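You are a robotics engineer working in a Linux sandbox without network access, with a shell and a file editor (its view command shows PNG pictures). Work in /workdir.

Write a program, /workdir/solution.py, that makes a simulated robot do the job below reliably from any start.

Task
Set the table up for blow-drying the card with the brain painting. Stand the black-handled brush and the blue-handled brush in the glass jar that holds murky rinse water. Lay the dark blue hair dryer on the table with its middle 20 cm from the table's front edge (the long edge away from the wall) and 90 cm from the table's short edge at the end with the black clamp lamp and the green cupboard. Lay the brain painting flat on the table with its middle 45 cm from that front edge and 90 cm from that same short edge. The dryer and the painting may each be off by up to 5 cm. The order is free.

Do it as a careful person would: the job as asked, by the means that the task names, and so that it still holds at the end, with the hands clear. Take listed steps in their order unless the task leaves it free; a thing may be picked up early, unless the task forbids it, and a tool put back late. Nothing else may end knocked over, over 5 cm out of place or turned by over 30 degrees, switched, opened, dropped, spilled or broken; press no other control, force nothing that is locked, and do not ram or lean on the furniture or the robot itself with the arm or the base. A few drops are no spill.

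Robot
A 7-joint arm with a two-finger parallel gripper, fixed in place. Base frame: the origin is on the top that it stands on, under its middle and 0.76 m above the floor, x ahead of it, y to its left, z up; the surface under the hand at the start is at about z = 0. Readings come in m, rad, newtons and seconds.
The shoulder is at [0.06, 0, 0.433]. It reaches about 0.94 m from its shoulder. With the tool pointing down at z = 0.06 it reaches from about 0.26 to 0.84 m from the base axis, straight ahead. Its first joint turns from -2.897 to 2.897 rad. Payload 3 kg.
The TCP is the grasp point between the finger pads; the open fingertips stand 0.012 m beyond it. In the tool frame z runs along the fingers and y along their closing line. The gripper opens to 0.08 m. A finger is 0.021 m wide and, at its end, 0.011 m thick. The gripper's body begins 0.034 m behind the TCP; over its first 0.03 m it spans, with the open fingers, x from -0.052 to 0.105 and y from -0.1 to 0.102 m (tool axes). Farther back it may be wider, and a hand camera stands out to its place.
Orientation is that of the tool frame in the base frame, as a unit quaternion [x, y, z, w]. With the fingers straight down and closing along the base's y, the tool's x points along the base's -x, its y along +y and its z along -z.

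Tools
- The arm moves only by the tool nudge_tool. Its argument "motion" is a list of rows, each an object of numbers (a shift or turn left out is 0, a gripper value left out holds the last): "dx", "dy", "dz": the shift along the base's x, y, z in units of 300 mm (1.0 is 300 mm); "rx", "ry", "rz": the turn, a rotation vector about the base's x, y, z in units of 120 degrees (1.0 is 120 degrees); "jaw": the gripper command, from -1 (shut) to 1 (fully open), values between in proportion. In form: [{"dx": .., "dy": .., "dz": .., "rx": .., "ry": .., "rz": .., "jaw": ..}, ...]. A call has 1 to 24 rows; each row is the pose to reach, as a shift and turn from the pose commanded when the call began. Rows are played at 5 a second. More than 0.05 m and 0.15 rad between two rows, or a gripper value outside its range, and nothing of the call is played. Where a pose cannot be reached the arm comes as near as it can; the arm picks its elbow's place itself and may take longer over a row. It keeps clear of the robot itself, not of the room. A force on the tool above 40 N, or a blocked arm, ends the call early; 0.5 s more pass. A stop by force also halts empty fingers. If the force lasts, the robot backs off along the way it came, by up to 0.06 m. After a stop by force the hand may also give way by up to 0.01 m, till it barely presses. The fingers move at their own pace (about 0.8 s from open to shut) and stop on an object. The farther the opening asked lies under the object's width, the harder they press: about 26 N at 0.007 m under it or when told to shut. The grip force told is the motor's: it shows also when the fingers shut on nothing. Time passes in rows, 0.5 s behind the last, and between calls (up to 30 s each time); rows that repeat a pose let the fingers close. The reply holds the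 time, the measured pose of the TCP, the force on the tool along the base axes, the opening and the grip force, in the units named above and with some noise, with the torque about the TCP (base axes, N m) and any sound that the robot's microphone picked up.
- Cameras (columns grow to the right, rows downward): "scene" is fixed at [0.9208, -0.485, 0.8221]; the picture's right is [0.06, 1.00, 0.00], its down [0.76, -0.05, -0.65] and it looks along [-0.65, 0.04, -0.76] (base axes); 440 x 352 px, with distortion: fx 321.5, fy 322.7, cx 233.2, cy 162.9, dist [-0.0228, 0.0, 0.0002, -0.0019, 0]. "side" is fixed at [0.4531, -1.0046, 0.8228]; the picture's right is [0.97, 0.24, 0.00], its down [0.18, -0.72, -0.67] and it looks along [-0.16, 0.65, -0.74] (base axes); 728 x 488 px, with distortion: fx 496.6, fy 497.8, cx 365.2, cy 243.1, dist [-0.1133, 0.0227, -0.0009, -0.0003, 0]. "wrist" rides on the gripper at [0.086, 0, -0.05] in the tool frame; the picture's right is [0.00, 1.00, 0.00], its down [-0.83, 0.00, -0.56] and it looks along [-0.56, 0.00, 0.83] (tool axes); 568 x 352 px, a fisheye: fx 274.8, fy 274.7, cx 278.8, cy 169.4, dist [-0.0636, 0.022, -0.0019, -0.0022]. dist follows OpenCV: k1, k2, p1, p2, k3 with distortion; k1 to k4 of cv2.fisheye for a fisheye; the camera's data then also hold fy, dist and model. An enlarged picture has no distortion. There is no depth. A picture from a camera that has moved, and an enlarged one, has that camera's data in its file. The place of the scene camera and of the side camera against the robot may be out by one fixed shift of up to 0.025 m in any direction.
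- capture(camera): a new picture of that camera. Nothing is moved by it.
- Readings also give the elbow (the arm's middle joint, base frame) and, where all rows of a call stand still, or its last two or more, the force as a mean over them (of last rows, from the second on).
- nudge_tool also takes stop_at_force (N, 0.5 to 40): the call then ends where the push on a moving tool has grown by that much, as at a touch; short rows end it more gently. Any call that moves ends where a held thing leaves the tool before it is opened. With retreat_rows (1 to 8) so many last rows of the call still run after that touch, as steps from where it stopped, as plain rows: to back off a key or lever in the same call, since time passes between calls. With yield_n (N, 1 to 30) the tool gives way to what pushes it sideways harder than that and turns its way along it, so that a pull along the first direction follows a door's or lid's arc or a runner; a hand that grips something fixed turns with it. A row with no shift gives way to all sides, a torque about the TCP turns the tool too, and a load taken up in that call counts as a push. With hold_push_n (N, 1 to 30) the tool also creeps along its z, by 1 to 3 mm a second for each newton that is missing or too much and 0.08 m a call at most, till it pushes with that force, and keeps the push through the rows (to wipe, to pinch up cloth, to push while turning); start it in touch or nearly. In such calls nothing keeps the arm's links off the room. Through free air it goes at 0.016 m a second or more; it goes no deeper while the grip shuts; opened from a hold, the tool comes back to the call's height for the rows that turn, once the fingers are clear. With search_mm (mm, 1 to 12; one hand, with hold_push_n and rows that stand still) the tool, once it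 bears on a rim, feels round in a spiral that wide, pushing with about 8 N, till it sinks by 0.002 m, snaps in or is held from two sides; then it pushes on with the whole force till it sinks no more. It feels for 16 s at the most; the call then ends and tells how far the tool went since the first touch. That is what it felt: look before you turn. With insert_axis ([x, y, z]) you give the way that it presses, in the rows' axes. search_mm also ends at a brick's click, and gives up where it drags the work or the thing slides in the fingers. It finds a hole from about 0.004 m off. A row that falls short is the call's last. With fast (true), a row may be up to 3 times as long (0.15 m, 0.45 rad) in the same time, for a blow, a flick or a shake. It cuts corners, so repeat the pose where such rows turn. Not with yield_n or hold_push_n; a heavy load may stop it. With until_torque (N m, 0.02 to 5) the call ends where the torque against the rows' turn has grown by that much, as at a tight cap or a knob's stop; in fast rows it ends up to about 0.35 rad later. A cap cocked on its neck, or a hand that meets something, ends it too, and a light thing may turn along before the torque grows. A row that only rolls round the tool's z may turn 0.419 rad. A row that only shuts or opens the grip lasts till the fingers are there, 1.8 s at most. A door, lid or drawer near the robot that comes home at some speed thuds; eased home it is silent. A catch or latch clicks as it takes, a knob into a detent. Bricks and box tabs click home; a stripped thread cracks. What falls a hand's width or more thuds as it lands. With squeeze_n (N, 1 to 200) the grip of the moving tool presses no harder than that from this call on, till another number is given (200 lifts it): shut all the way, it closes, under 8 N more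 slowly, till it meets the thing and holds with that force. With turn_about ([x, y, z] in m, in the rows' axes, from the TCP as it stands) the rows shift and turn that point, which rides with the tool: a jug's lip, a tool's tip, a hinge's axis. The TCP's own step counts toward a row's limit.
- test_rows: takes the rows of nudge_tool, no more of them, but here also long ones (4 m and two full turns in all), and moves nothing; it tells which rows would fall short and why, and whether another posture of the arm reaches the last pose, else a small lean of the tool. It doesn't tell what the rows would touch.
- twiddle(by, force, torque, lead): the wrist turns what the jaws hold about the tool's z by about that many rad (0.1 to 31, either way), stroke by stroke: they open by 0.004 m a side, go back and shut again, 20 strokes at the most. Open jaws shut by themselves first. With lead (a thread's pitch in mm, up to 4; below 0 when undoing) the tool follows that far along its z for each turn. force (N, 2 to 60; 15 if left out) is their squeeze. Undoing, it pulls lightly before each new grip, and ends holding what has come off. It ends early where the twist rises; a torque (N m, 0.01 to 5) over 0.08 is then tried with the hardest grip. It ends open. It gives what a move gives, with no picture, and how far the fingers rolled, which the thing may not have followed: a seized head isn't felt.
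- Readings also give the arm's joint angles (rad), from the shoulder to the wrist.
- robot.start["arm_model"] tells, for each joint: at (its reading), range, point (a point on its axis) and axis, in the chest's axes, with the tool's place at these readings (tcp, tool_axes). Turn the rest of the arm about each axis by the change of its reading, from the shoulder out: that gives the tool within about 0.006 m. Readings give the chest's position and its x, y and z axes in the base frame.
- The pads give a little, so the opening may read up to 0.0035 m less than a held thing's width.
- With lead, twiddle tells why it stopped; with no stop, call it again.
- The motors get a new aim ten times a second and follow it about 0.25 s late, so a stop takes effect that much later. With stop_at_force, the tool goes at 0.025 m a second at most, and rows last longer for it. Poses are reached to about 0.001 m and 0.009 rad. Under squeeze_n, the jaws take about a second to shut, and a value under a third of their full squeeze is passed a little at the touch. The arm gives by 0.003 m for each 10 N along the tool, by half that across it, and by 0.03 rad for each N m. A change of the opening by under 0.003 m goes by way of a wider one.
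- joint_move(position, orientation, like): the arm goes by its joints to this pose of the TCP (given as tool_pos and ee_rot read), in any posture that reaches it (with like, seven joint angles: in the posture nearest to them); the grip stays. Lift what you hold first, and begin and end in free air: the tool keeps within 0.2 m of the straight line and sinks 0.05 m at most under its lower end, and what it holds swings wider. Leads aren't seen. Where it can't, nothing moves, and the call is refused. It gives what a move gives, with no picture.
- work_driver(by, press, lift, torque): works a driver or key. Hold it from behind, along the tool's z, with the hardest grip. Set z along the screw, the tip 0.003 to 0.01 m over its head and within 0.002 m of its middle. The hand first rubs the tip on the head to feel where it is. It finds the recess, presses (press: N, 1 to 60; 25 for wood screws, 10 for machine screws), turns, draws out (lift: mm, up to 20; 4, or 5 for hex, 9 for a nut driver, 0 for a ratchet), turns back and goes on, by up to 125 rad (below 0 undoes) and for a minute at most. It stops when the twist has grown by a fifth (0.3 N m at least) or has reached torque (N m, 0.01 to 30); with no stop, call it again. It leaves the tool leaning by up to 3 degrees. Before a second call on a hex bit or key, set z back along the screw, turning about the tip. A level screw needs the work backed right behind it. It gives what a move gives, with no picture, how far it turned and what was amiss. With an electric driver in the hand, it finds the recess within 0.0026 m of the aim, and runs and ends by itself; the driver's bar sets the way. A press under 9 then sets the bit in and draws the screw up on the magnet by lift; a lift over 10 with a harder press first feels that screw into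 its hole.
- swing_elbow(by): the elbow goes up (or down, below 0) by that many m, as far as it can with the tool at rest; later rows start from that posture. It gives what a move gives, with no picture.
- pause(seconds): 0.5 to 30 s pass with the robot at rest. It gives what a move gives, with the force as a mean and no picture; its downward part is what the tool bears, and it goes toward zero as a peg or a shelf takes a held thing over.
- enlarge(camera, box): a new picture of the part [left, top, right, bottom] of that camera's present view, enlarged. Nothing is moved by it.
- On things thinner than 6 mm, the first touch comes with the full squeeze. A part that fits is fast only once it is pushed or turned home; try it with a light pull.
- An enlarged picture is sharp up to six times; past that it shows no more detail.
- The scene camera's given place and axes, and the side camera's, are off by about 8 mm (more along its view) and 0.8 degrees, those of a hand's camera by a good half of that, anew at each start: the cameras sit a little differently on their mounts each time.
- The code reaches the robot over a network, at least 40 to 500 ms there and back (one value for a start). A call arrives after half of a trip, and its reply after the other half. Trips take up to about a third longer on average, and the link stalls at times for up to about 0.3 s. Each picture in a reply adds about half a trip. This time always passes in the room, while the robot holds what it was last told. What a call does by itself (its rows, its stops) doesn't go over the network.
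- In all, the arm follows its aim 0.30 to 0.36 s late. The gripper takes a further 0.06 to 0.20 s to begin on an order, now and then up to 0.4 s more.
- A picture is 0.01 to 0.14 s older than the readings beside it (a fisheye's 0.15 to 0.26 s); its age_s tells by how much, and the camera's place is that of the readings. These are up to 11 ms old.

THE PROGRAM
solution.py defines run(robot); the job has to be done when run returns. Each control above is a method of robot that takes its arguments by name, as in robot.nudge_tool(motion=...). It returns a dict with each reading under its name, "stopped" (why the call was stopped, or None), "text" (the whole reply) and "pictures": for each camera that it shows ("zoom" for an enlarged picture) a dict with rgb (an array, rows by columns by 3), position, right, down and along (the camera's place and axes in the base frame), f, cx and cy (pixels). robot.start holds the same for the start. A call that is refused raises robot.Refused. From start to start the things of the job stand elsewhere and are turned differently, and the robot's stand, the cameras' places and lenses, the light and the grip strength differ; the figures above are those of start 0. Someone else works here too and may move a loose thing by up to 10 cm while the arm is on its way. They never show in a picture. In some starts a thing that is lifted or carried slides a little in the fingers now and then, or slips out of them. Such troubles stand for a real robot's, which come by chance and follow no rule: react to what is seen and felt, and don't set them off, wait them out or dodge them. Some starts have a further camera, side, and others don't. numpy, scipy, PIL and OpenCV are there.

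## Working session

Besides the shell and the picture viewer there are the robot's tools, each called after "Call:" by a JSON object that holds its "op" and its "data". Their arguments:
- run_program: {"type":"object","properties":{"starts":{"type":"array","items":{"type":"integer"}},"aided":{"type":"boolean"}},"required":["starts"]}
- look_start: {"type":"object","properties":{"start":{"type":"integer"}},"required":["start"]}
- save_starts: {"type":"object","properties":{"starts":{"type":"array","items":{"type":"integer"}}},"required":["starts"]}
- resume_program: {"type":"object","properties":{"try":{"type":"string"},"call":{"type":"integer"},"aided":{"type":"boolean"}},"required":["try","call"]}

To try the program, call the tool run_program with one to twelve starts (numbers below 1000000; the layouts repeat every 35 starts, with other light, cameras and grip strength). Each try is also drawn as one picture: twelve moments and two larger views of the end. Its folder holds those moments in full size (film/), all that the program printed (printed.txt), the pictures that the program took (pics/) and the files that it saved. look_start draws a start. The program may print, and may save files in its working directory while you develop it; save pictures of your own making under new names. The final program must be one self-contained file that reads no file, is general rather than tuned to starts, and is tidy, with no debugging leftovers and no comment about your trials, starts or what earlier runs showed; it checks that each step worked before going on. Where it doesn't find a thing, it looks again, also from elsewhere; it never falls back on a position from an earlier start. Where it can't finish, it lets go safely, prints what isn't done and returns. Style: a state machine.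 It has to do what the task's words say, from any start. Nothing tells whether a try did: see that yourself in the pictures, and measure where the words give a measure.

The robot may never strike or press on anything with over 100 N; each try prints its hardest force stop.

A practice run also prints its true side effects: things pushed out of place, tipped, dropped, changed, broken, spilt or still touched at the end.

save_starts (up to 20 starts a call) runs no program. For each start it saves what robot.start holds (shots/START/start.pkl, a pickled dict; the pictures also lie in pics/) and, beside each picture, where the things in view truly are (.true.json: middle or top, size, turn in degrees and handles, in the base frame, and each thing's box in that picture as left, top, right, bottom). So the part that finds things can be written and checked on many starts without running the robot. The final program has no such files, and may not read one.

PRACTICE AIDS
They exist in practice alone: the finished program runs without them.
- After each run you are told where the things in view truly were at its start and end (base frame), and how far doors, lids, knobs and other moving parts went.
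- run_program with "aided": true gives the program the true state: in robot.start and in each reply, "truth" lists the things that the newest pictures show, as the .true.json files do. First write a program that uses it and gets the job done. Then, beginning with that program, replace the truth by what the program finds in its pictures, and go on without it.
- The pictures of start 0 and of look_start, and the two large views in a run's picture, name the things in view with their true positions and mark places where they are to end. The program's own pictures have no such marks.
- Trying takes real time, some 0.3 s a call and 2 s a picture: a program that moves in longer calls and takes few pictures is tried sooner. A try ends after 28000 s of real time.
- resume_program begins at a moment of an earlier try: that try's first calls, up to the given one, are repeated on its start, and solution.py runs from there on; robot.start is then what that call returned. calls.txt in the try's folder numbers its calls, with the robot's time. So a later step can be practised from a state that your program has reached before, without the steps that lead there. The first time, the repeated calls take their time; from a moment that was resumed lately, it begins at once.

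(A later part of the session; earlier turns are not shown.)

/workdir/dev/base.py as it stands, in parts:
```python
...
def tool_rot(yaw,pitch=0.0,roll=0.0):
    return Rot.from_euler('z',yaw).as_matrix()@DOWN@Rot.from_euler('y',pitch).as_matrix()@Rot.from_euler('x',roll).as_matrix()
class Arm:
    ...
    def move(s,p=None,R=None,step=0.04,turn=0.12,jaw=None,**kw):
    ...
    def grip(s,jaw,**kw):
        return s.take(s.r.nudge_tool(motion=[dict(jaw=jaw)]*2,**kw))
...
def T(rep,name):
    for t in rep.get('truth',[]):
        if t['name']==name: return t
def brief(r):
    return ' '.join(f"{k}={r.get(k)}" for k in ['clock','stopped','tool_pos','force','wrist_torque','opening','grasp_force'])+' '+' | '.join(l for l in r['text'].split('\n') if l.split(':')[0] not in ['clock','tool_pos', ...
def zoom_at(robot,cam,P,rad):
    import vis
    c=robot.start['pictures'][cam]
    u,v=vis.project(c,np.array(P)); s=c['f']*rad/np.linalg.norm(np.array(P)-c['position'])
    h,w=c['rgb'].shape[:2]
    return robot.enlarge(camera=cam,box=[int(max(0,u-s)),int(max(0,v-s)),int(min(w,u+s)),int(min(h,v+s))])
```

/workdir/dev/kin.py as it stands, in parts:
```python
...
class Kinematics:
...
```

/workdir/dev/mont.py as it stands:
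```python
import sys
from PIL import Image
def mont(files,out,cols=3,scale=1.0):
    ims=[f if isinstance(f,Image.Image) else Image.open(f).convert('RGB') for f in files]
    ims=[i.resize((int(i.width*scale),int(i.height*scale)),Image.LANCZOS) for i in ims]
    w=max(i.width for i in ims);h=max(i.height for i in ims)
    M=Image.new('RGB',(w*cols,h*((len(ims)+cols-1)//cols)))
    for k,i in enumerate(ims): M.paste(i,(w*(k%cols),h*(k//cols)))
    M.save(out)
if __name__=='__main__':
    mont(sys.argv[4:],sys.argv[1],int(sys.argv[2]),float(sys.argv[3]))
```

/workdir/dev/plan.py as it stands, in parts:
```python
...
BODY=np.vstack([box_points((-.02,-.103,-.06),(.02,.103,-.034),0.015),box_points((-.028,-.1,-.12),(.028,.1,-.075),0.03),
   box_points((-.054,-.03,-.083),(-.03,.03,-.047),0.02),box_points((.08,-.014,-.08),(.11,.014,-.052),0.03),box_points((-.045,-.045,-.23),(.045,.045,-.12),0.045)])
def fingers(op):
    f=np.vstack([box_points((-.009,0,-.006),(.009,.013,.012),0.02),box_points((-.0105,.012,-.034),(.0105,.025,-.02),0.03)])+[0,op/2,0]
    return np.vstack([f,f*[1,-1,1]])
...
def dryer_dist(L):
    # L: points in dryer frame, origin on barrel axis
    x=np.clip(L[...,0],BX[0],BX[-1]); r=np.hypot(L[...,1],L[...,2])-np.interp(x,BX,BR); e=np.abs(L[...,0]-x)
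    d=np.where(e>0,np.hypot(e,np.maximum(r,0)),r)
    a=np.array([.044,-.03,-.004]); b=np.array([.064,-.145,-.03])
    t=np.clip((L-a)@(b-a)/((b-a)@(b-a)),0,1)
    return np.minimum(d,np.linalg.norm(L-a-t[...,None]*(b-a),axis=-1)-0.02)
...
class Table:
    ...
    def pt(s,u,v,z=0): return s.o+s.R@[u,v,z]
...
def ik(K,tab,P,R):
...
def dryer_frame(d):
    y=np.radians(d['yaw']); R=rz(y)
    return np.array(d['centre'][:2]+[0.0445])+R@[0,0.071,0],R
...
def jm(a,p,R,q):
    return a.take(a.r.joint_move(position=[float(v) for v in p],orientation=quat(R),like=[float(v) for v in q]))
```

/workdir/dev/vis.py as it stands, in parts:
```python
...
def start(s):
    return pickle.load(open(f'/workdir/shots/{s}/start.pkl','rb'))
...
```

Call:
{"op": "run_program", "data": {"starts": [1,3,4,20], "aided": true}}

```text
start 1: the program ran to its end; ended at 55 s after 30 calls; force stops 0; side effects: none; picture: runs/006_start1/film.png
truly, at the start (base frame, m): flat brush middle [0.261, -0.404, 0.004], turned -92.0 degrees; rinse water jar middle [0.016, -0.469, 0.053], turned -43.0 degrees; round brush middle [0.198, -0.628, 0.004], turned -36.0 degrees; hair dryer middle [0.52, -0.44, 0.046], turned 133.0 degrees; work table front strip top [0.265, -0.654, 0.0], turned -45.0 degrees; brain painting middle [0.553, -0.32, 0.001]; paint-stained table middle top [0.438, -0.368, 0.0], turned -45.0 degrees; black lamp head middle [0.442, -0.039, 0.422], turned to -0.0 degrees (shut -25.0, open 40.0); dryer filter lid middle [0.392, -0.407, 0.047], turned to -0.0 degrees (shut 0.0, open 110.0); white lamp head middle [0.846, -0.311, 0.442], turned to -0.0 degrees (shut -25.0, open 40.0); cool shot button middle [0.49, -0.426, 0.031], slid to -0.0 (shut 0.0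, open 0.004); indigo paint pan middle [0.516, -0.128, 0.008], turned -43.0 degrees; violet paint pan middle [0.534, -0.145, 0.008], turned -43.0 degrees; sap green paint pan middle [0.552, -0.161, 0.008], turned -43.0 degrees
truly, at the end (base frame, m): flat brush middle [0.261, -0.404, 0.004], turned -92.0 degrees; rinse water jar middle [0.016, -0.469, 0.053], turned -43.0 degrees; round brush middle [0.198, -0.628, 0.004], turned -36.0 degrees; hair dryer middle [0.391, -0.672, 0.046], turned 38.0 degrees; work table front strip top [0.265, -0.654, 0.0], turned -45.0 degrees; brain painting middle [0.564, -0.495, 0.001]; paint-stained table middle top [0.438, -0.368, 0.0], turned -45.0 degrees; dryer filter lid middle [0.436, -0.546, 0.047], turned to -0.0 degrees (shut 0.0, open 110.0); dryer speed switch middle [0.442, -0.648, 0.045], slid to -0.0 (shut 0.0, open 0.016); dryer heat switch middle [0.457, -0.662, 0.041], slid to 0.016 (shut 0.0, open 0.016); cool shot button middle [0.408, -0.642, 0.031], slid to -0.0 (shut 0.0, open 0.004); white paint pan middle [0.695, -0.295, 0.008], turned -43.0 degrees; sponge strip middle [0.715, -0.307, 0.01]; sepia paint pan middle [0.677, -0.279, 0.008], turned -43.0 degrees; yellow ochre paint pan middle [0.659, -0.262, 0.008], turned -43.0 degrees; paint box with a sponge middle [0.668, -0.265, 0.009], turned -43.0 degrees
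truly, parts that move: black lamp head turns from -25 (shut) to 40 (open) degrees: -0 at the start, -0 to -0 on the way, -0 at the end; dryer filter lid turns from 0 (shut) to 110 (open) degrees: -0 at the start, -0 to -0 on the way, -0 at the end; white lamp head turns from -25 (shut) to 40 (open) degrees: -0 at the start, -0 to -0 on the way, -0 at the end; cool shot button slides from 0 (shut) to 4 (open) mm: -0 at the start, -0 to -0 on the way, -0 at the end; dryer speed switch slides from 0 (shut) to 16 (open) mm: -0 at the start, -0 to -0 on the way, -0 at the end; dryer heat switch slides from 0 (shut) to 16 (open) mm: 16 at the start, 16 to 16 on the way, 16 at the end
-4.8] wrist_torque=[-0.12, 0.36, 0.09] opening=0.0618 grasp_force=30.4  [-1.201  0.866 -0.03   1.539  0.368  0.84  -2.112]
carry {'name': 'hair dryer', 'centre': [0.393, -0.67, 0.134], 'size': [0.217, 0.234, 0.092], 'yaw': 37.0, 'tilt': 8, 'foot_top_z': [0.072, 0.196], 'handles': [[0.458, -0.66, 0.103]]} {'name': 'brain painting', 'centre': [0.553, -0.32, 0.001], 'corners': [[0.624, -0.314, 0.001], [0.55, -0.249, 0.001], [0.482, -0.326, 0.001], [0.556, -0.392, 0.004]], 'top_z': 0.004}
clock=30.2 stopped=None tool_pos=[0.3185, -0.6345, 0.0447] force=[-0.9, 0.0, 0.9] wrist_torque=[0.09, 0.04, 0.06] opening=0.0618 grasp_force=30.4  [-1.229  1.073  0.     1.412  0.386  0.771 -2.143]
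clock=34.8 stopped=None tool_pos=[0.2969, -0.6482, 0.1403] force=[-0.6, -0.5, 0.1] wrist_torque=[-0.01, 0.0, -0.04] opening=0.0799 grasp_force=0.2 
placed {'name': 'hair dryer', 'centre': [0.391, -0.672, 0.046], 'size': [0.217, 0.234, 0.092], 'yaw': 38.0, 'tilt': 0, 'foot_top_z': [0.0, 0.092], 'handles': [[0.459, -0.658, 0.023]]} {'name': 'brain painting', 'centre': [0.553, -0.32, 0.001], 'corners': [[0.624, -0.314, 0.001], [0.55, -0.249, 0.001], [0.482, -0.326, 0.001], [0.556, -0.392, 0.004]], 'top_z': 0.004}
clock=40.0 stopped=None tool_pos=[0.5533, -0.32, 0.1499] force=[0.4, 0.7, 0.4] wrist_torque=[-0.01, 0.02, -0.01] opening=0.0799 grasp_force=0.1  [-0.56   0.578 -0.014  2.058  0.012  0.506 -0.581]
clock=45.1 stopped=stopped in row 9: the force on the tool changed by as much as was asked; the commanded pose now lies on the row's line, as far along as the tool got tool_pos=[0.5542, -0.3203, 0.0133] force=[-0.4, -0.1, 0.6] wrist_torque=[0.01, 0.03, 0.0] opening=0.0799 grasp_force=0.2 stopped in row 9: the force on the tool changed by as much as was asked; the commanded pose now lies on the row's line, as far along as the tool got [-0.567  0.922 -0.007  1.901  0.014  0.321 -0.588]
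clock=50.8 stopped=None tool_pos=[0.5655, -0.4952, 0.013] force=[0.1, 0.6, 2.9] wrist_torque=[0.04, -0.01, 0.01] opening=0.0799 grasp_force=0.0  [-0.773  1.176 -0.002  1.323  0.003  0.642 -0.773]
end {'name': 'hair dryer', 'centre': [0.391, -0.672, 0.046], 'size': [0.217, 0.234, 0.092], 'yaw': 38.0, 'tilt': 0, 'foot_top_z': [0.0, 0.092], 'handles': [[0.459, -0.658, 0.023]]} {'name': 'brain painting', 'centre': [0.564, -0.495, 0.001], 'corners': [[0.635, -0.49, 0.001], [0.562, -0.424, 0.001], [0.492, -0.5, 0.001], [0.566, -0.566, 0.004]], 'top_z': 0.004}
goal [ 0.566 -0.495  0.   ] [ 0.389 -0.672  0.   ]

start 3: the program ran to its end; ended at 52 s after 30 calls; force stops 0; side effects: dryer was dropped, not set down; picture: runs/006_start3/film.png
truly, at the start (base frame, m): flat brush middle [0.343, -0.337, 0.004], turned 119.0 degrees; rinse water jar middle [0.027, -0.511, 0.053], turned -161.0 degrees; round brush middle [0.248, -0.673, 0.004], turned 106.0 degrees; hair dryer middle [0.553, -0.605, 0.046], turned -130.0 degrees; work table front strip top [0.265, -0.654, 0.0], turned -45.0 degrees; brain painting middle [0.553, -0.32, 0.001]; paint-stained table middle top [0.439, -0.368, 0.0], turned -45.0 degrees
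truly, at the end (base frame, m): flat brush middle [0.343, -0.337, 0.004], turned 119.0 degrees; rinse water jar middle [0.027, -0.511, 0.053], turned -161.0 degrees; round brush middle [0.249, -0.674, 0.004], turned 109.0 degrees; hair dryer middle [0.346, -0.675, 0.046], turned -9.0 degrees; work table front strip top [0.265, -0.654, 0.0], turned -45.0 degrees; brain painting middle [0.565, -0.494, 0.001]; paint-stained table middle top [0.439, -0.368, 0.0], turned -45.0 degrees; dryer filter lid middle [0.468, -0.622, 0.047], turned to -0.0 degrees (shut 0.0, open 110.0); dryer speed switch middle [0.398, -0.696, 0.045], slid to -0.0 (shut 0.0, open 0.016); cool shot button middle [0.379, -0.667, 0.031], slid to -0.0 (shut 0.0, open 0.004); white paint pan middle [0.695, -0.295, 0.008], turned -43.0 degrees; sponge strip middle [0.715, -0.307, 0.01]; sepia paint pan middle [0.677, -0.278, 0.008], turned -43.0 degrees; dryer heat switch middle [0.399, -0.717, 0.041], slid to 0.016 (shut 0.0, open 0.016); yellow ochre paint pan middle [0.659, -0.261, 0.008], turned -43.0 degrees; paint box with a sponge middle [0.668, -0.265, 0.009], turned -43.0 degrees
truly, parts that move: dryer heat switch slides from 0 (shut) to 16 (open) mm: 16 at the start, 16 to 16 on the way, 16 at the end; dryer speed switch slides from 0 (shut) to 16 (open) mm: -0 at the start, -0 to -0 on the way, -0 at the end; black lamp head turns from -25 (shut) to 40 (open) degrees: -0 at the start, -0 to -0 on the way, -0 at the end; dryer filter lid turns from 0 (shut) to 110 (open) degrees: -0 at the start, -0 to -0 on the way, -0 at the end; cool shot button slides from 0 (shut) to 4 (open) mm: -0 at the start, -0 to -0 on the way, -0 at the end
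, 'foot_top_z': [0.07, 0.192], 'handles': [[0.477, -0.688, 0.1]]} {'name': 'brain painting', 'centre': [0.553, -0.32, 0.001], 'corners': [[0.624, -0.317, 0.001], [0.553, -0.248, 0.001], [0.482, -0.323, 0.001], [0.553, -0.391, 0.004]], 'top_z': 0.004}
clock=29.7 stopped=None tool_pos=[0.3494, -0.6303, 0.1301] force=[-0.6, -1.0, -4.4] wrist_torque=[-0.07, 0.33, -0.06] opening=0.0616 grasp_force=28.6 out of reach, approached as far as the arm can: row 1 (row 1: the arm is stretched; short by 0.007 m and 0.017 rad) [-1.326  1.438  0.353  0.497 -0.066  1.733 -1.445]
clock=32.2 stopped=None tool_pos=[0.349, -0.6308, 0.1331] force=[1.1, 0.1, -0.3] wrist_torque=[0.0, 0.01, 0.04] opening=0.0796 grasp_force=0.0 out of reach, approached as far as the arm can: row 1 (row 1: the arm is stretched; short by 0.014 m and 0.0 rad)
placed {'name': 'hair dryer', 'centre': [0.346, -0.675, 0.046], 'size': [0.217, 0.234, 0.092], 'yaw': -9.0, 'tilt': 0, 'foot_top_z': [0.0, 0.093], 'handles': [[0.403, -0.716, 0.023]]} {'name': 'brain painting', 'centre': [0.553, -0.32, 0.001], 'corners': [[0.624, -0.317, 0.001], [0.553, -0.248, 0.001], [0.482, -0.323, 0.001], [0.553, -0.391, 0.004]], 'top_z': 0.004}
clock=37.3 stopped=None tool_pos=[0.5529, -0.3199, 0.1497] force=[-0.2, -0.5, -0.1] wrist_torque=[0.03, -0.02, 0.0] opening=0.0796 grasp_force=0.1  [-0.586  0.578  0.01   2.058 -0.014  0.506 -0.565]
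clock=42.2 stopped=stopped in row 9: the force on the tool changed by as much as was asked; the commanded pose now lies on the row's line, as far along as the tool got tool_pos=[0.5538, -0.3214, 0.0133] force=[1.2, -0.6, 0.8] wrist_torque=[-0.01, -0.01, 0.02] opening=0.0796 grasp_force=0.1 stopped in row 9: the force on the tool changed by as much as was asked; the commanded pose now lies on the row's line, as far along as the tool got [-0.586  0.922  0.007  1.901 -0.016  0.319 -0.567]
clock=47.8 stopped=None tool_pos=[0.5669, -0.495, 0.0131] force=[-0.7, 1.4, 5.0] wrist_torque=[0.02, -0.03, -0.02] opening=0.0796 grasp_force=0.1  [-0.785  1.182  0.014  1.314 -0.024  0.649 -0.763]
end {'name': 'hair dryer', 'centre': [0.346, -0.675, 0.046], 'size': [0.217, 0.234, 0.092], 'yaw': -9.0, 'tilt': 0, 'foot_top_z': [0.0, 0.093], 'handles': [[0.403, -0.716, 0.023]]} {'name': 'brain painting', 'centre': [0.565, -0.494, 0.001], 'corners': [[0.637, -0.491, 0.001], [0.566, -0.422, 0.001], [0.494, -0.496, 0.001], [0.565, -0.565, 0.004]], 'top_z': 0.004}
goal [ 0.566 -0.495  0.   ] [ 0.389 -0.672  0.   ]

start 4: the program ran to its end; ended at 61 s after 30 calls; force stops 0; side effects: none; picture: runs/006_start4/film.png
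truly, at the start (base frame, m): flat brush middle [0.368, -0.552, 0.004], turned -45.0 degrees; rinse water jar middle [0.087, -0.317, 0.053], turned 87.0 degrees; round brush middle [0.223, -0.604, 0.004], turned 0.0 degrees; hair dryer middle [0.57, -0.502, 0.046], turned -176.0 degrees; work table front strip top [0.265, -0.654, 0.0], turned -45.0 degrees; brain painting middle [0.553, -0.32, 0.001]; paint-stained table middle top [0.438, -0.368, 0.0], turned -45.0 degrees; black lamp head middle [0.442, -0.039, 0.422], turned to -0.0 degrees (shut -25.0, open 40.0); dryer heat switch middle [0.51, -0.473, 0.041], slid to 0.016 (shut 0.0, open 0.016); dryer speed switch middle [0.515, -0.493, 0.045], slid to -0.0 (shut 0.0, open 0.016); dryer filter lid middle [0.463, -0.58, 0.047], turned to -0.0 degrees (shut 0.0, open 110.0)
truly, at the end (base frame, m): flat brush middle [0.369, -0.551, 0.004], turned -45.0 degrees; rinse water jar middle [0.087, -0.317, 0.053], turned 87.0 degrees; round brush middle [0.223, -0.604, 0.004], turned 0.0 degrees; hair dryer middle [0.389, -0.677, 0.043], turned 37.0 degrees; work table front strip top [0.265, -0.654, 0.0], turned -45.0 degrees; brain painting middle [0.564, -0.495, 0.001]; paint-stained table middle top [0.438, -0.368, 0.0], turned -45.0 degrees; dryer filter lid middle [0.434, -0.553, 0.059], turned to -0.0 degrees (shut 0.0, open 110.0); dryer speed switch middle [0.44, -0.654, 0.047], slid to -0.0 (shut 0.0, open 0.016); dryer heat switch middle [0.455, -0.667, 0.043], slid to 0.016 (shut 0.0, open 0.016); cool shot button middle [0.407, -0.646, 0.032], slid to -0.0 (shut 0.0, open 0.004); white paint pan middle [0.695, -0.295, 0.008], turned -43.0 degrees; sponge strip middle [0.715, -0.308, 0.01]; sepia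 paint pan middle [0.677, -0.279, 0.008], turned -43.0 degrees; yellow ochre paint pan middle [0.659, -0.262, 0.008], turned -43.0 degrees; paint box with a sponge middle [0.668, -0.265, 0.009], turned -43.0 degrees
truly, parts that move: black lamp head turns from -25 (shut) to 40 (open) degrees: -0 at the start, -0 to -0 on the way, -0 at the end; dryer heat switch slides from 0 (shut) to 16 (open) mm: 16 at the start, 16 to 16 on the way, 16 at the end; dryer speed switch slides from 0 (shut) to 16 (open) mm: -0 at the start, -0 to -0 on the way, -0 at the end; dryer filter lid turns from 0 (shut) to 110 (open) degrees: -0 at the start, -0 to -0 on the way, -0 at the end; cool shot button slides from 0 (shut) to 4 (open) mm: -0 at the start, -0 to -0 on the way, -0 at the end
torque=[-0.07, 0.31, 0.02] opening=0.0611 grasp_force=33.9  [-0.635  1.026 -0.688  1.497  0.703  0.97   0.976]
carry {'name': 'hair dryer', 'centre': [0.392, -0.669, 0.126], 'size': [0.217, 0.234, 0.092], 'yaw': 38.0, 'tilt': 23, 'foot_top_z': [0.04, 0.212], 'handles': [[0.449, -0.664, 0.08]]} {'name': 'brain painting', 'centre': [0.553, -0.32, 0.001], 'corners': [[0.624, -0.317, 0.001], [0.553, -0.248, 0.001], [0.482, -0.323, 0.001], [0.553, -0.391, 0.004]], 'top_z': 0.004}
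clock=34.3 stopped=None tool_pos=[0.3203, -0.6341, 0.0479] force=[-0.8, -0.1, 0.1] wrist_torque=[0.12, -0.05, 0.06] opening=0.0605 grasp_force=33.6  [-0.709  1.197 -0.6    1.391  0.754  0.88   0.972]
clock=38.3 stopped=None tool_pos=[0.325, -0.6403, 0.1474] force=[0.2, -0.1, -0.2] wrist_torque=[0.0, 0.04, 0.01] opening=0.0795 grasp_force=0.0 
placed {'name': 'hair dryer', 'centre': [0.389, -0.677, 0.043], 'size': [0.217, 0.234, 0.092], 'yaw': 37.0, 'tilt': 7, 'foot_top_z': [-0.019, 0.105], 'handles': [[0.459, -0.662, 0.026]]} {'name': 'brain painting', 'centre': [0.553, -0.32, 0.001], 'corners': [[0.624, -0.317, 0.001], [0.553, -0.248, 0.001], [0.482, -0.323, 0.001], [0.553, -0.391, 0.004]], 'top_z': 0.004}
clock=44.1 stopped=None tool_pos=[0.5531, -0.32, 0.15] force=[0.2, -1.0, 0.6] wrist_torque=[-0.01, -0.01, -0.01] opening=0.0795 grasp_force=0.0  [-0.553  0.578 -0.021  2.058  0.016  0.508 -0.59 ]
clock=49.6 stopped=stopped in row 8: the force on the tool changed by as much as was asked; the commanded pose now lies on the row's line, as far along as the tool got tool_pos=[0.554, -0.3204, 0.0132] force=[-0.3, -0.1, 0.5] wrist_torque=[-0.02, 0.01, 0.01] opening=0.0795 grasp_force=0.1 stopped in row 8: the force on the tool changed by as much as was asked; the commanded pose now lies on the row's line, as far along as the tool got [-0.562  0.92  -0.01   1.902  0.026  0.318 -0.593]
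clock=55.7 stopped=None tool_pos=[0.5661, -0.4954, 0.0131] force=[-0.4, 0.9, 3.5] wrist_torque=[0.01, 0.05, 0.0] opening=0.0795 grasp_force=0.6  [-0.771  1.178 -0.005  1.321  0.01   0.641 -0.782]
end {'name': 'hair dryer', 'centre': [0.389, -0.677, 0.043], 'size': [0.217, 0.234, 0.092], 'yaw': 37.0, 'tilt': 7, 'foot_top_z': [-0.019, 0.105], 'handles': [[0.459, -0.662, 0.026]]} {'name': 'brain painting', 'centre': [0.564, -0.495, 0.001], 'corners': [[0.636, -0.492, 0.001], [0.564, -0.423, 0.001], [0.493, -0.497, 0.001], [0.564, -0.566, 0.004]], 'top_z': 0.004}
goal [ 0.566 -0.495  0.   ] [ 0.389 -0.672  0.   ]

start 20: the program ran to its end; ended at 47 s after 30 calls; force stops 0; side effects: none; picture: runs/006_start20/film.png
truly, at the start (base frame, m): flat brush middle [0.423, -0.42, 0.004], turned -84.0 degrees; rinse water jar middle [0.098, -0.429, 0.053], turned -110.0 degrees; round brush middle [0.326, -0.712, 0.004], turned -122.0 degrees; hair dryer middle [0.568, -0.769, 0.046], turned 43.0 degrees; work table front strip top [0.265, -0.654, 0.0], turned -45.0 degrees; brain painting middle [0.553, -0.32, 0.001]; paint-stained table middle top [0.438, -0.368, 0.0], turned -45.0 degrees; black lamp head middle [0.442, -0.039, 0.422], turned to -0.0 degrees (shut -25.0, open 40.0); white lamp head middle [0.846, -0.311, 0.442], turned to -0.0 degrees (shut -25.0, open 40.0); bottle cap middle [0.728, -0.014, 0.099], turned -30.0 degrees; bottle cap middle [0.781, -0.067, 0.099], turned -44.0 degrees; bottle cap middle [0.675, 0.039, 0.099], turned -30.0 degrees; black paint bottle middle [0.728, -0.014, 0.052], turned -30.0 degrees; red oxide paint bottle middle [0.781, -0.067, 0.052], turned -44.0 degrees; teal paint bottle middle [0.675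, 0.039, 0.052], turned -30.0 degrees; speckled paint box lid middle [0.636, -0.083, 0.009], turned to 180.0 degrees (shut 0.0, open 180.0)
truly, at the end (base frame, m): flat brush middle [0.423, -0.42, 0.004], turned -84.0 degrees; rinse water jar middle [0.098, -0.429, 0.053], turned -110.0 degrees; round brush middle [0.326, -0.712, 0.004], turned -122.0 degrees; hair dryer middle [0.395, -0.671, 0.046], turned 37.0 degrees; work table front strip top [0.265, -0.654, 0.0], turned -45.0 degrees; brain painting middle [0.565, -0.493, 0.001]; paint-stained table middle top [0.438, -0.368, 0.0], turned -45.0 degrees; dryer filter lid middle [0.443, -0.547, 0.047], turned to -0.0 degrees (shut 0.0, open 110.0); dryer speed switch middle [0.446, -0.649, 0.045], slid to -0.0 (shut 0.0, open 0.016); dryer heat switch middle [0.462, -0.662, 0.041], slid to 0.016 (shut 0.0, open 0.016); cool shot button middle [0.413, -0.642, 0.031], slid to -0.0 (shut 0.0, open 0.004); white paint pan middle [0.695, -0.295, 0.008], turned -43.0 degrees; sponge strip middle [0.715, -0.308, 0.01]; sepia paint pan middle [0.677, -0.279, 0.008], turned -43.0 degrees; yellow ochre paint pan middle [0.659, -0.262, 0.008], turned -43.0 degrees; paint box with a sponge middle [0.668, -0.265, 0.009], turned -43.0 degrees
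truly, parts that move: black lamp head turns from -25 (shut) to 40 (open) degrees: -0 at the start, -0 to -0 on the way, -0 at the end; white lamp head turns from -25 (shut) to 40 (open) degrees: -0 at the start, -0 to -0 on the way, -0 at the end; speckled paint box lid turns from 0 (shut) to 180 (open) degrees: 180 at the start, 180 to 180 on the way, 180 at the end; dryer filter lid turns from 0 (shut) to 110 (open) degrees: -0 at the start, -0 to -0 on the way, -0 at the end; cool shot button slides from 0 (shut) to 4 (open) mm: -0 at the start, -0 to -0 on the way, -0 at the end; dryer speed switch slides from 0 (shut) to 16 (open) mm: -0 at the start, -0 to -0 on the way, -0 at the end; dryer heat switch slides from 0 (shut) to 16 (open) mm: 16 at the start, 16 to 16 on the way, 16 at the end
ist_torque=[-0.04, 0.34, -0.02] opening=0.0602 grasp_force=21.3  [-1.522  0.888  0.515  1.826  1.079 -0.216 -3.049]
carry {'name': 'hair dryer', 'centre': [0.387, -0.683, 0.126], 'size': [0.217, 0.234, 0.092], 'yaw': 26.0, 'tilt': 20, 'foot_top_z': [0.044, 0.208], 'handles': [[0.446, -0.69, 0.083]]} {'name': 'brain painting', 'centre': [0.553, -0.32, 0.001], 'corners': [[0.624, -0.317, 0.001], [0.553, -0.248, 0.001], [0.482, -0.323, 0.001], [0.553, -0.391, 0.004]], 'top_z': 0.004}
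clock=25.6 stopped=None tool_pos=[0.3196, -0.6322, 0.0483] force=[0.3, -1.0, -0.1] wrist_torque=[0.09, 0.19, 0.01] opening=0.0602 grasp_force=20.6  [-1.649  1.192  0.665  1.709  0.852 -0.363 -3.063]
clock=28.6 stopped=None tool_pos=[0.2857, -0.585, 0.1298] force=[-0.5, 0.6, 0.2] wrist_torque=[0.01, 0.01, 0.0] opening=0.0799 grasp_force=0.0 
placed {'name': 'hair dryer', 'centre': [0.395, -0.671, 0.046], 'size': [0.217, 0.234, 0.092], 'yaw': 37.0, 'tilt': 0, 'foot_top_z': [0.0, 0.092], 'handles': [[0.464, -0.659, 0.023]]} {'name': 'brain painting', 'centre': [0.553, -0.32, 0.001], 'corners': [[0.624, -0.317, 0.001], [0.553, -0.248, 0.001], [0.482, -0.323, 0.001], [0.553, -0.391, 0.004]], 'top_z': 0.004}
clock=34.4 stopped=None tool_pos=[0.5527, -0.3197, 0.1501] force=[0.0, -0.6, 0.0] wrist_torque=[0.02, -0.02, 0.0] opening=0.0799 grasp_force=0.0  [-0.576  0.576  0.     2.061  0.007  0.506 -0.579]
clock=38.9 stopped=stopped in row 9: the force on the tool changed by as much as was asked; the commanded pose now lies on the row's line, as far along as the tool got tool_pos=[0.553, -0.3209, 0.0134] force=[-0.2, -0.2, 0.7] wrist_torque=[0.02, -0.03, 0.0] opening=0.0799 grasp_force=0.1 stopped in row 9: the force on the tool changed by as much as was asked; the commanded pose now lies on the row's line, as far along as the tool got [-0.578  0.92   0.002  1.904  0.007  0.318 -0.581]
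clock=44.1 stopped=None tool_pos=[0.5659, -0.4946, 0.0131] force=[-0.5, 2.2, 5.8] wrist_torque=[0.12, -0.06, 0.03] opening=0.0799 grasp_force=0.1  [-0.775  1.178  0.002  1.321 -0.005  0.644 -0.768]
end {'name': 'hair dryer', 'centre': [0.395, -0.671, 0.046], 'size': [0.217, 0.234, 0.092], 'yaw': 37.0, 'tilt': 0, 'foot_top_z': [0.0, 0.092], 'handles': [[0.464, -0.659, 0.023]]} {'name': 'brain painting', 'centre': [0.565, -0.493, 0.001], 'corners': [[0.636, -0.491, 0.001], [0.565, -0.422, 0.001], [0.494, -0.496, 0.001], [0.565, -0.565, 0.004]], 'top_z': 0.004}
goal [ 0.566 -0.495  0.   ] [ 0.389 -0.672  0.   ]
```

```bash
cd /workdir/runs; F=""; for s in 1 3 4 20; do L=($(ls 006_start$s/pics/*side.png)); F="$F ${L[0]} ${L[2]} ${L[4]} ${L[7]}"; done; python3 ../dev/mont.py /tmp/a.png 4 0.68 $F; grep -h "^clock" 006_start3/printed.txt | cut -c1-330 | head -9
```

```text
clock=6.6 stopped=None tool_pos=[0.6141, -0.5898, 0.2028] force=[0.2, 0.6, 0.2] wrist_torque=[-0.02, -0.04, -0.02] opening=0.0801 grasp_force=0.1  [-0.349  1.052 -0.56   1.414  0.503  0.293  1.356]
clock=9.1 stopped=None tool_pos=[0.6144, -0.5909, 0.1027] force=[0.0, -0.1, 0.4] wrist_torque=[0.0, -0.01, -0.02] opening=0.0801 grasp_force=0.1  [-0.414  1.274 -0.504  1.257  0.525  0.218  1.389]
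clock=12.8 stopped=None tool_pos=[0.6295, -0.6255, 0.0464] force=[-0.6, -0.1, 0.0] wrist_torque=[0.0, 0.02, 0.02] opening=0.0801 grasp_force=0.0  [-0.562  1.609 -0.56   0.726  0.464  0.38   1.536]
clock=14.9 stopped=None tool_pos=[0.6292, -0.6257, 0.0455] force=[-0.8, 0.7, 0.5] wrist_torque=[-0.04, -0.05, -0.05] opening=0.0619 grasp_force=29.0 mean force: [-0.33, 0.18, -0.05]
clock=17.4 stopped=None tool_pos=[0.629, -0.6256, 0.1348] force=[0.2, -0.1, -4.2] wrist_torque=[0.24, -0.28, -0.01] opening=0.0616 grasp_force=28.2  [-0.475  1.318 -0.538  1.066  0.494  0.346  1.419]
clock=21.1 stopped=None tool_pos=[0.5272, -0.6292, 0.1342] force=[-0.1, -0.4, -4.0] wrist_torque=[0.35, 0.02, -0.08] opening=0.0616 grasp_force=29.1  [-1.234  1.059  0.365  1.421  0.358  0.321 -0.045]
clock=24.9 stopped=None tool_pos=[0.4235, -0.6298, 0.1335] force=[0.4, -0.5, -3.8] wrist_torque=[0.15, 0.32, -0.07] opening=0.0616 grasp_force=29.4  [-1.477  1.175  0.496  1.131  0.093  1.114 -0.841]
clock=28.3 stopped=None tool_pos=[0.3517, -0.6303, 0.1343] force=[-1.4, 0.2, -3.2] wrist_torque=[-0.12, 0.28, -0.08] opening=0.0616 grasp_force=28.7 out of reach, approached as far as the arm can: row 10 (row 10: the arm is stretched; short by 0.007 m and 0.07 rad) [-1.351  1.391  0.379  0.588 -0.08   1.691 -1.426]
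clock=29.7 stopped=None tool_pos=[0.3494, -0.6303, 0.1301] force=[-0.6, -1.0, -4.4] wrist_torque=[-0.07, 0.33, -0.06] opening=0.0616 grasp_force=28.6 out of reach, approached as far as the arm can: row 1 (row 1: the arm is stretched; short by 0.007 m and 0.017 rad) [-1.326  1.438  0.353  0.497 -0.066  1.733 -1.445]
```

View /tmp/a.png

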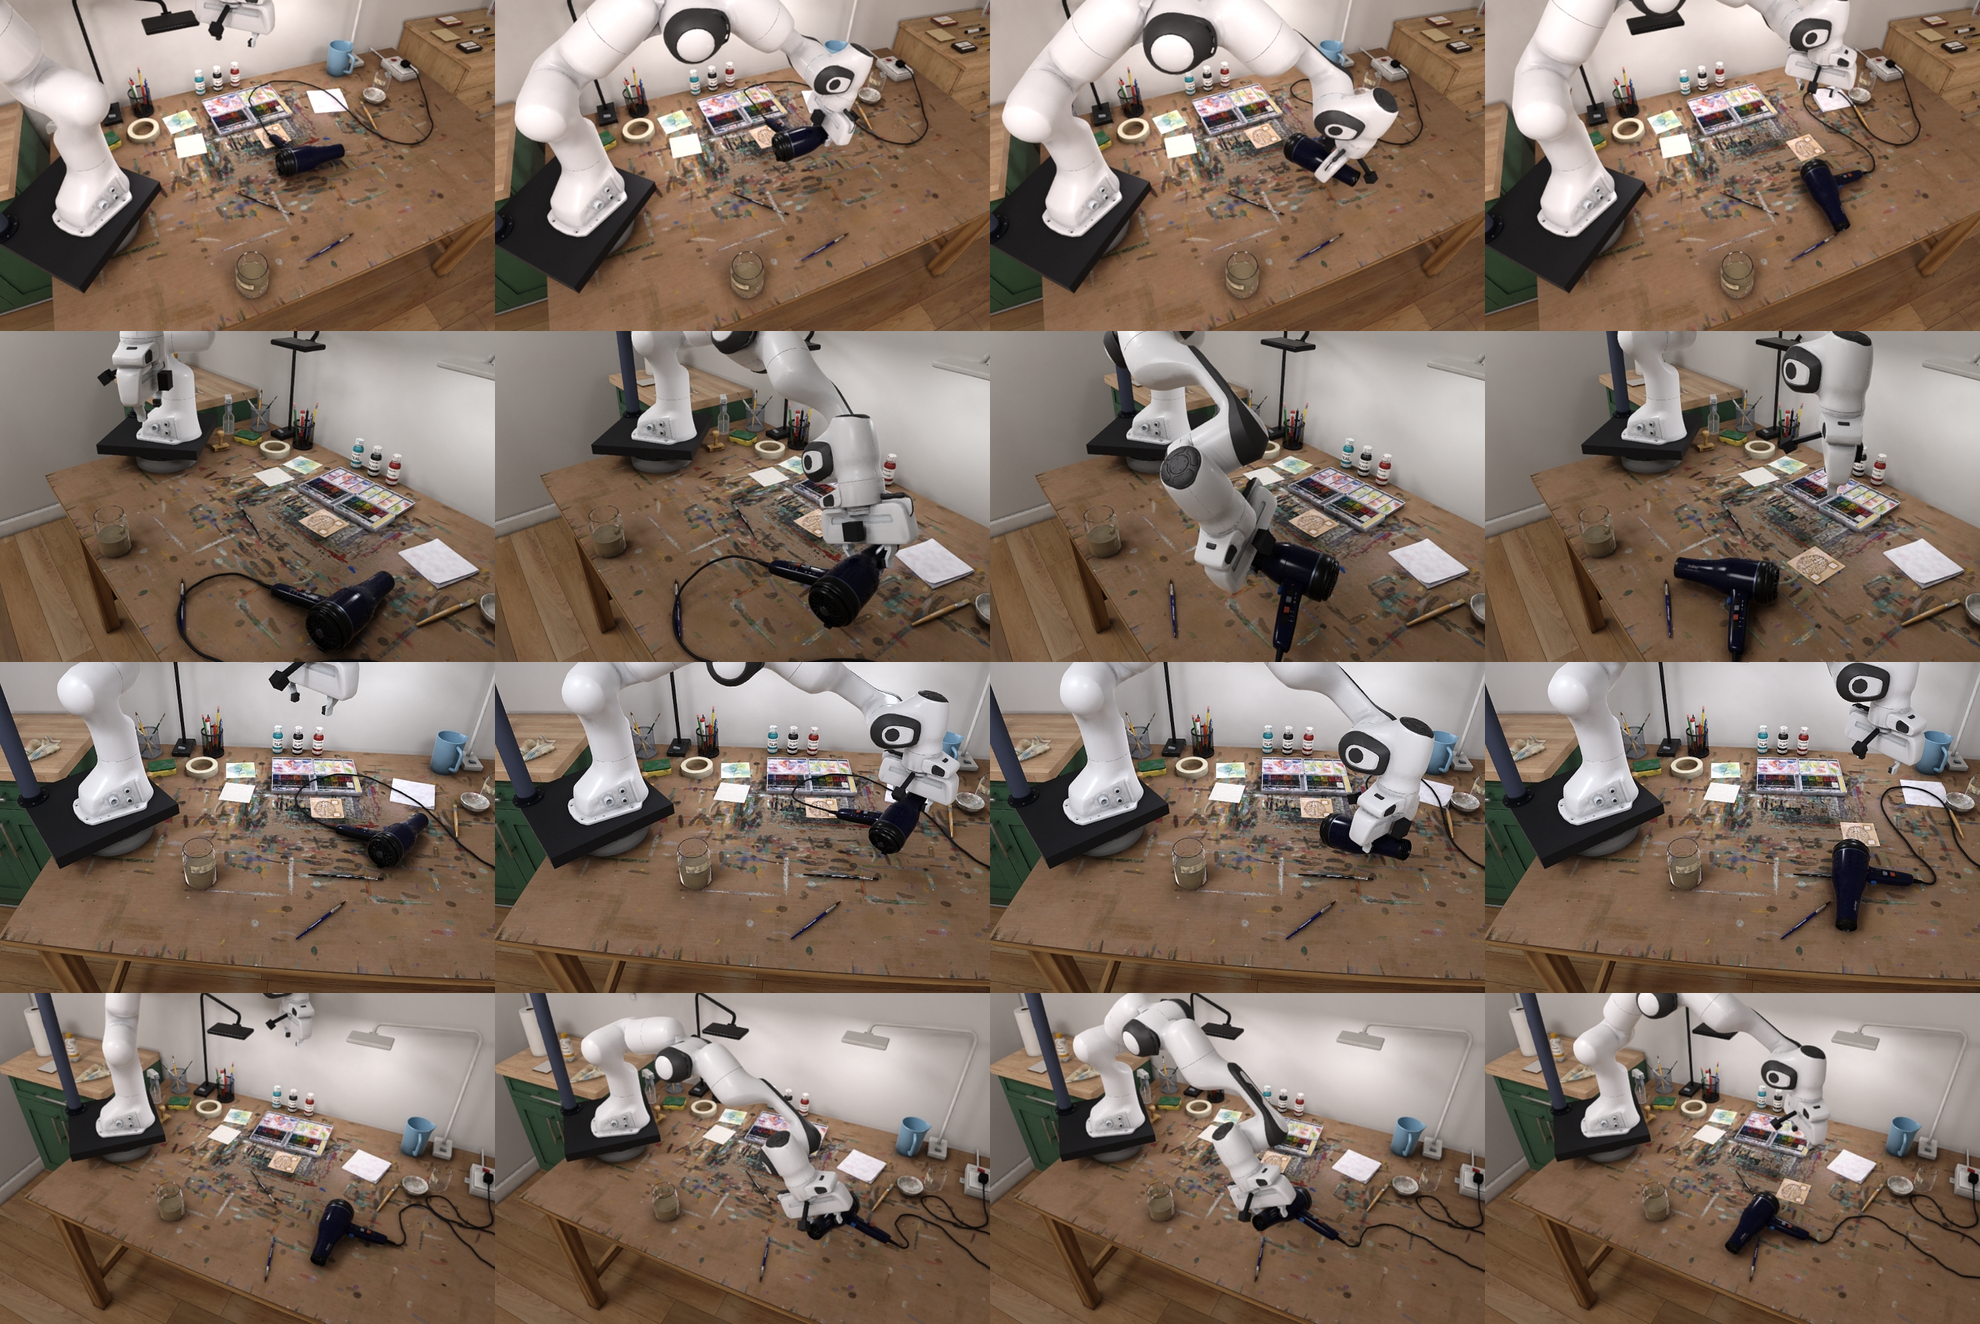

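```bash
cd /workdir; cat >> dev/plan.py <<'E'
def wrap(a): return (a+np.pi)%(2*np.pi)-np.pi
def jar_dist(P,j,top=0.105,rad=0.04):
    r=np.linalg.norm(P[...,:2]-j[:2],axis=-1)-rad; h=P[...,2]-top
    return np.where((r>0)&(h>0),np.hypot(r,h),np.maximum(r,h))
def seg_dist(P,a,b):
    t=np.clip((P-a)@(b-a)/((b-a)@(b-a)),0,1)
    return np.linalg.norm(P-a-t[...,None]*(b-a),axis=-1)
def brush_grasps(K,tab,c,yaw,L,o,Rd,jar):
    b=np.array([np.cos(yaw),np.sin(yaw),0]); C=[]
    for side,al,roll,e in itertools.product([0,1],[20,10,0],[0,-12,12],[0.035,0.05,0.022]):
        R=Rot.from_rotvec(b*np.radians(roll)).as_matrix()@(tool_rot(yaw+np.pi,np.radians(al)) if side==0 else tool_rot(yaw,np.radians(-al)))
        low=(fingers(0.03)@R.T)[:,2].min()
        g=c-b*(L/2-e); g[2]=0.004
        k=(0.001-low-0.004)/R[2,2]
        C.append([side,al,roll,e,g+k*R[:,2],R])
    P=np.array([c[4] for c in C]); R=np.array([c[5] for c in C])
    W=P[:,None]+np.vstack([BODY,fingers(0.03)])@R.transpose(0,2,1)
    clear=np.minimum(dryer_dist((W-o)@Rd),jar_dist(W,jar)).min(1)
    low=W[:,:len(BODY),2].min(1)
    q,cost=ik(K,tab,P,R)
    cost=cost+np.array([abs(c[2])/12-c[1]/30+abs(c[3]-0.035)*20 for c in C])+np.where((clear>0.008)&(low>0.008),0,np.inf)+0.1*np.abs(q[:,6]+0.785)
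    return [(cost[i],C[i],q[i],clear[i],low[i]) for i in np.argsort(cost) if np.isfinite(cost[i])]
def insertions(K,tab,tip_t,b_t,jar,others):
    C=[]
    n_t=np.array([0,0,1.])-b_t*b_t[2]; n_t/=np.linalg.norm(n_t)
    A=np.stack([b_t,n_t,np.cross(b_t,n_t)],1)
    for phi in np.radians(np.arange(0,360,15)):
        for lean in np.radians([15]):
            e=np.array([np.cos(phi),np.sin(phi),0])
            d=-Z*np.cos(lean)-e*np.sin(lean); n=-e*np.cos(lean)+Z*np.sin(lean)*1
            n=n-d*(n@d); n/=np.linalg.norm(n)
            R=np.stack([d,n,np.cross(d,n)],1)@A.T
            C.append([phi,lean,jar*[1,1,0]-0.012*e+Z*0.018-R@tip_t,R,jar*[1,1,0]+Z*0.125-R@tip_t])
    P=np.array([c[2] for c in C]); R=np.array([c[3] for c in C])
    W=P[:,None]+np.vstack([BODY,fingers(0.03)])@R.transpose(0,2,1)
    clear=jar_dist(W,jar).min(1)
    for a,b in others: clear=np.minimum(clear,seg_dist(W,a,b).min(1)-0.004)
    q,cost=ik(K,tab,P,R); q2,cost2=ik(K,tab,np.array([c[4] for c in C]),R)
    cost=cost+cost2+np.where(clear>0.008,0,np.inf)
    return [(cost[i],C[i],q2[i],clear[i]) for i in np.argsort(cost) if np.isfinite(cost[i])]
E
cat > solution.py <<'E'
import sys; sys.path.insert(0,'/workdir/dev')
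from plan import *
def run(robot):
    np.set_printoptions(precision=3,suppress=True,linewidth=150)
    a=Arm(robot); K=Kinematics(robot.start); tab=Table(robot.start)
    W={t['name']:t for t in robot.start['truth']}
    log=open('log.txt','w')
    def P(*x): print(*x,file=log,flush=True)
    def show(tag,name):
        z=robot.capture(camera='side')
        W.update({t['name']:t for t in z['truth']})
        t=T(z,name)
        if t: P('  ',tag,'c_tool',(np.array(t['centre'])-a.p)@a.R,'yaw',t['yaw'],'tilt',t['tilt'],t['foot_top_z'],'open',a.rep['opening'])
    a.move(tab.pt(0.7,0.3,0.35))
    others=[]
    for name,L in [('round brush',0.168),('flat brush',0.192)]:
        show('start',name)
        o,Rd=dryer_frame(W['hair dryer']); jar=np.array(W['rinse water jar']['centre'])
        c=np.array(W[name]['centre']); yaw=np.radians(W[name]['yaw']); b=np.array([np.cos(yaw),np.sin(yaw),0])
        G=brush_grasps(K,tab,c,yaw,L,o,Rd,jar)
        if not G: P('no grasp',name); continue
        cost,(side,al,roll,e,p,R),q,clear,low=G[0]
        P(name,side,al,roll,e,q,clear,low)
        r=jm(a,p+Z*0.22,R,q)
        a.move(p+Z*0.04,R,jaw=-0.25); 
        show('pre',name)
        if np.linalg.norm(np.array(W[name]['centre'])-c)>0.005: P('MOVED',c,W[name]); 
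        a.move(p+Z*0.02,R)
        r=a.move(p-Z*0.002,R,step=0.004,stop_at_force=3); P(brief(r),p)
        if r['stopped']: a.move(a.p+Z*0.0007)
        r=a.grip(-1); P(brief(r))
        tip_t=(c+b*L/2-a.p)@a.R; b_t=b@a.R; tip_t[1]=0; b_t[1]=0; b_t/=np.linalg.norm(b_t)
        show('grip',name)
        a.move(a.p+Z*0.05,step=0.015); show('up',name); robot.capture(camera='wrist')
        a.move(a.p+Z*0.2); show('up',name)
        jar=np.array(W['rinse water jar']['centre'])
        I=insertions(K,tab,tip_t,b_t,jar,others)
        P([int(np.degrees(wrap(i[1][0]-tab.yaw))) for i in I])
        if not I: continue
        cost,(phi,lean,p1,R,p0),q,clear=I[0]
        P('ins',np.degrees(wrap(phi-tab.yaw)),q,clear)
        r=jm(a,p0+Z*0.03,R,q); P(brief(r),a.q)
        show('over',name); robot.capture(camera='wrist')
        a.move(p0,R)
        r=a.move(p1,R,step=0.008,stop_at_force=3); P(brief(r),a.q)
        show('in',name); zoom_at(robot,'side',jar+Z*0.08,0.15)
        a.grip(-0.25)
        a.move(a.p-0.06*a.R[:,2]+Z*0.02,step=0.015); a.move(a.p+Z*0.12)
        show('out',name); P(W[name],W['rinse water jar']); zoom_at(robot,'side',jar+Z*0.08,0.15)
        e=np.array([np.cos(phi),np.sin(phi),0]); j=jar*[1,1,0]
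        others.append((j-0.033*e,j-0.033*e+L*(0.53*e+0.85*Z)))
E
```

```text
(no output)
```

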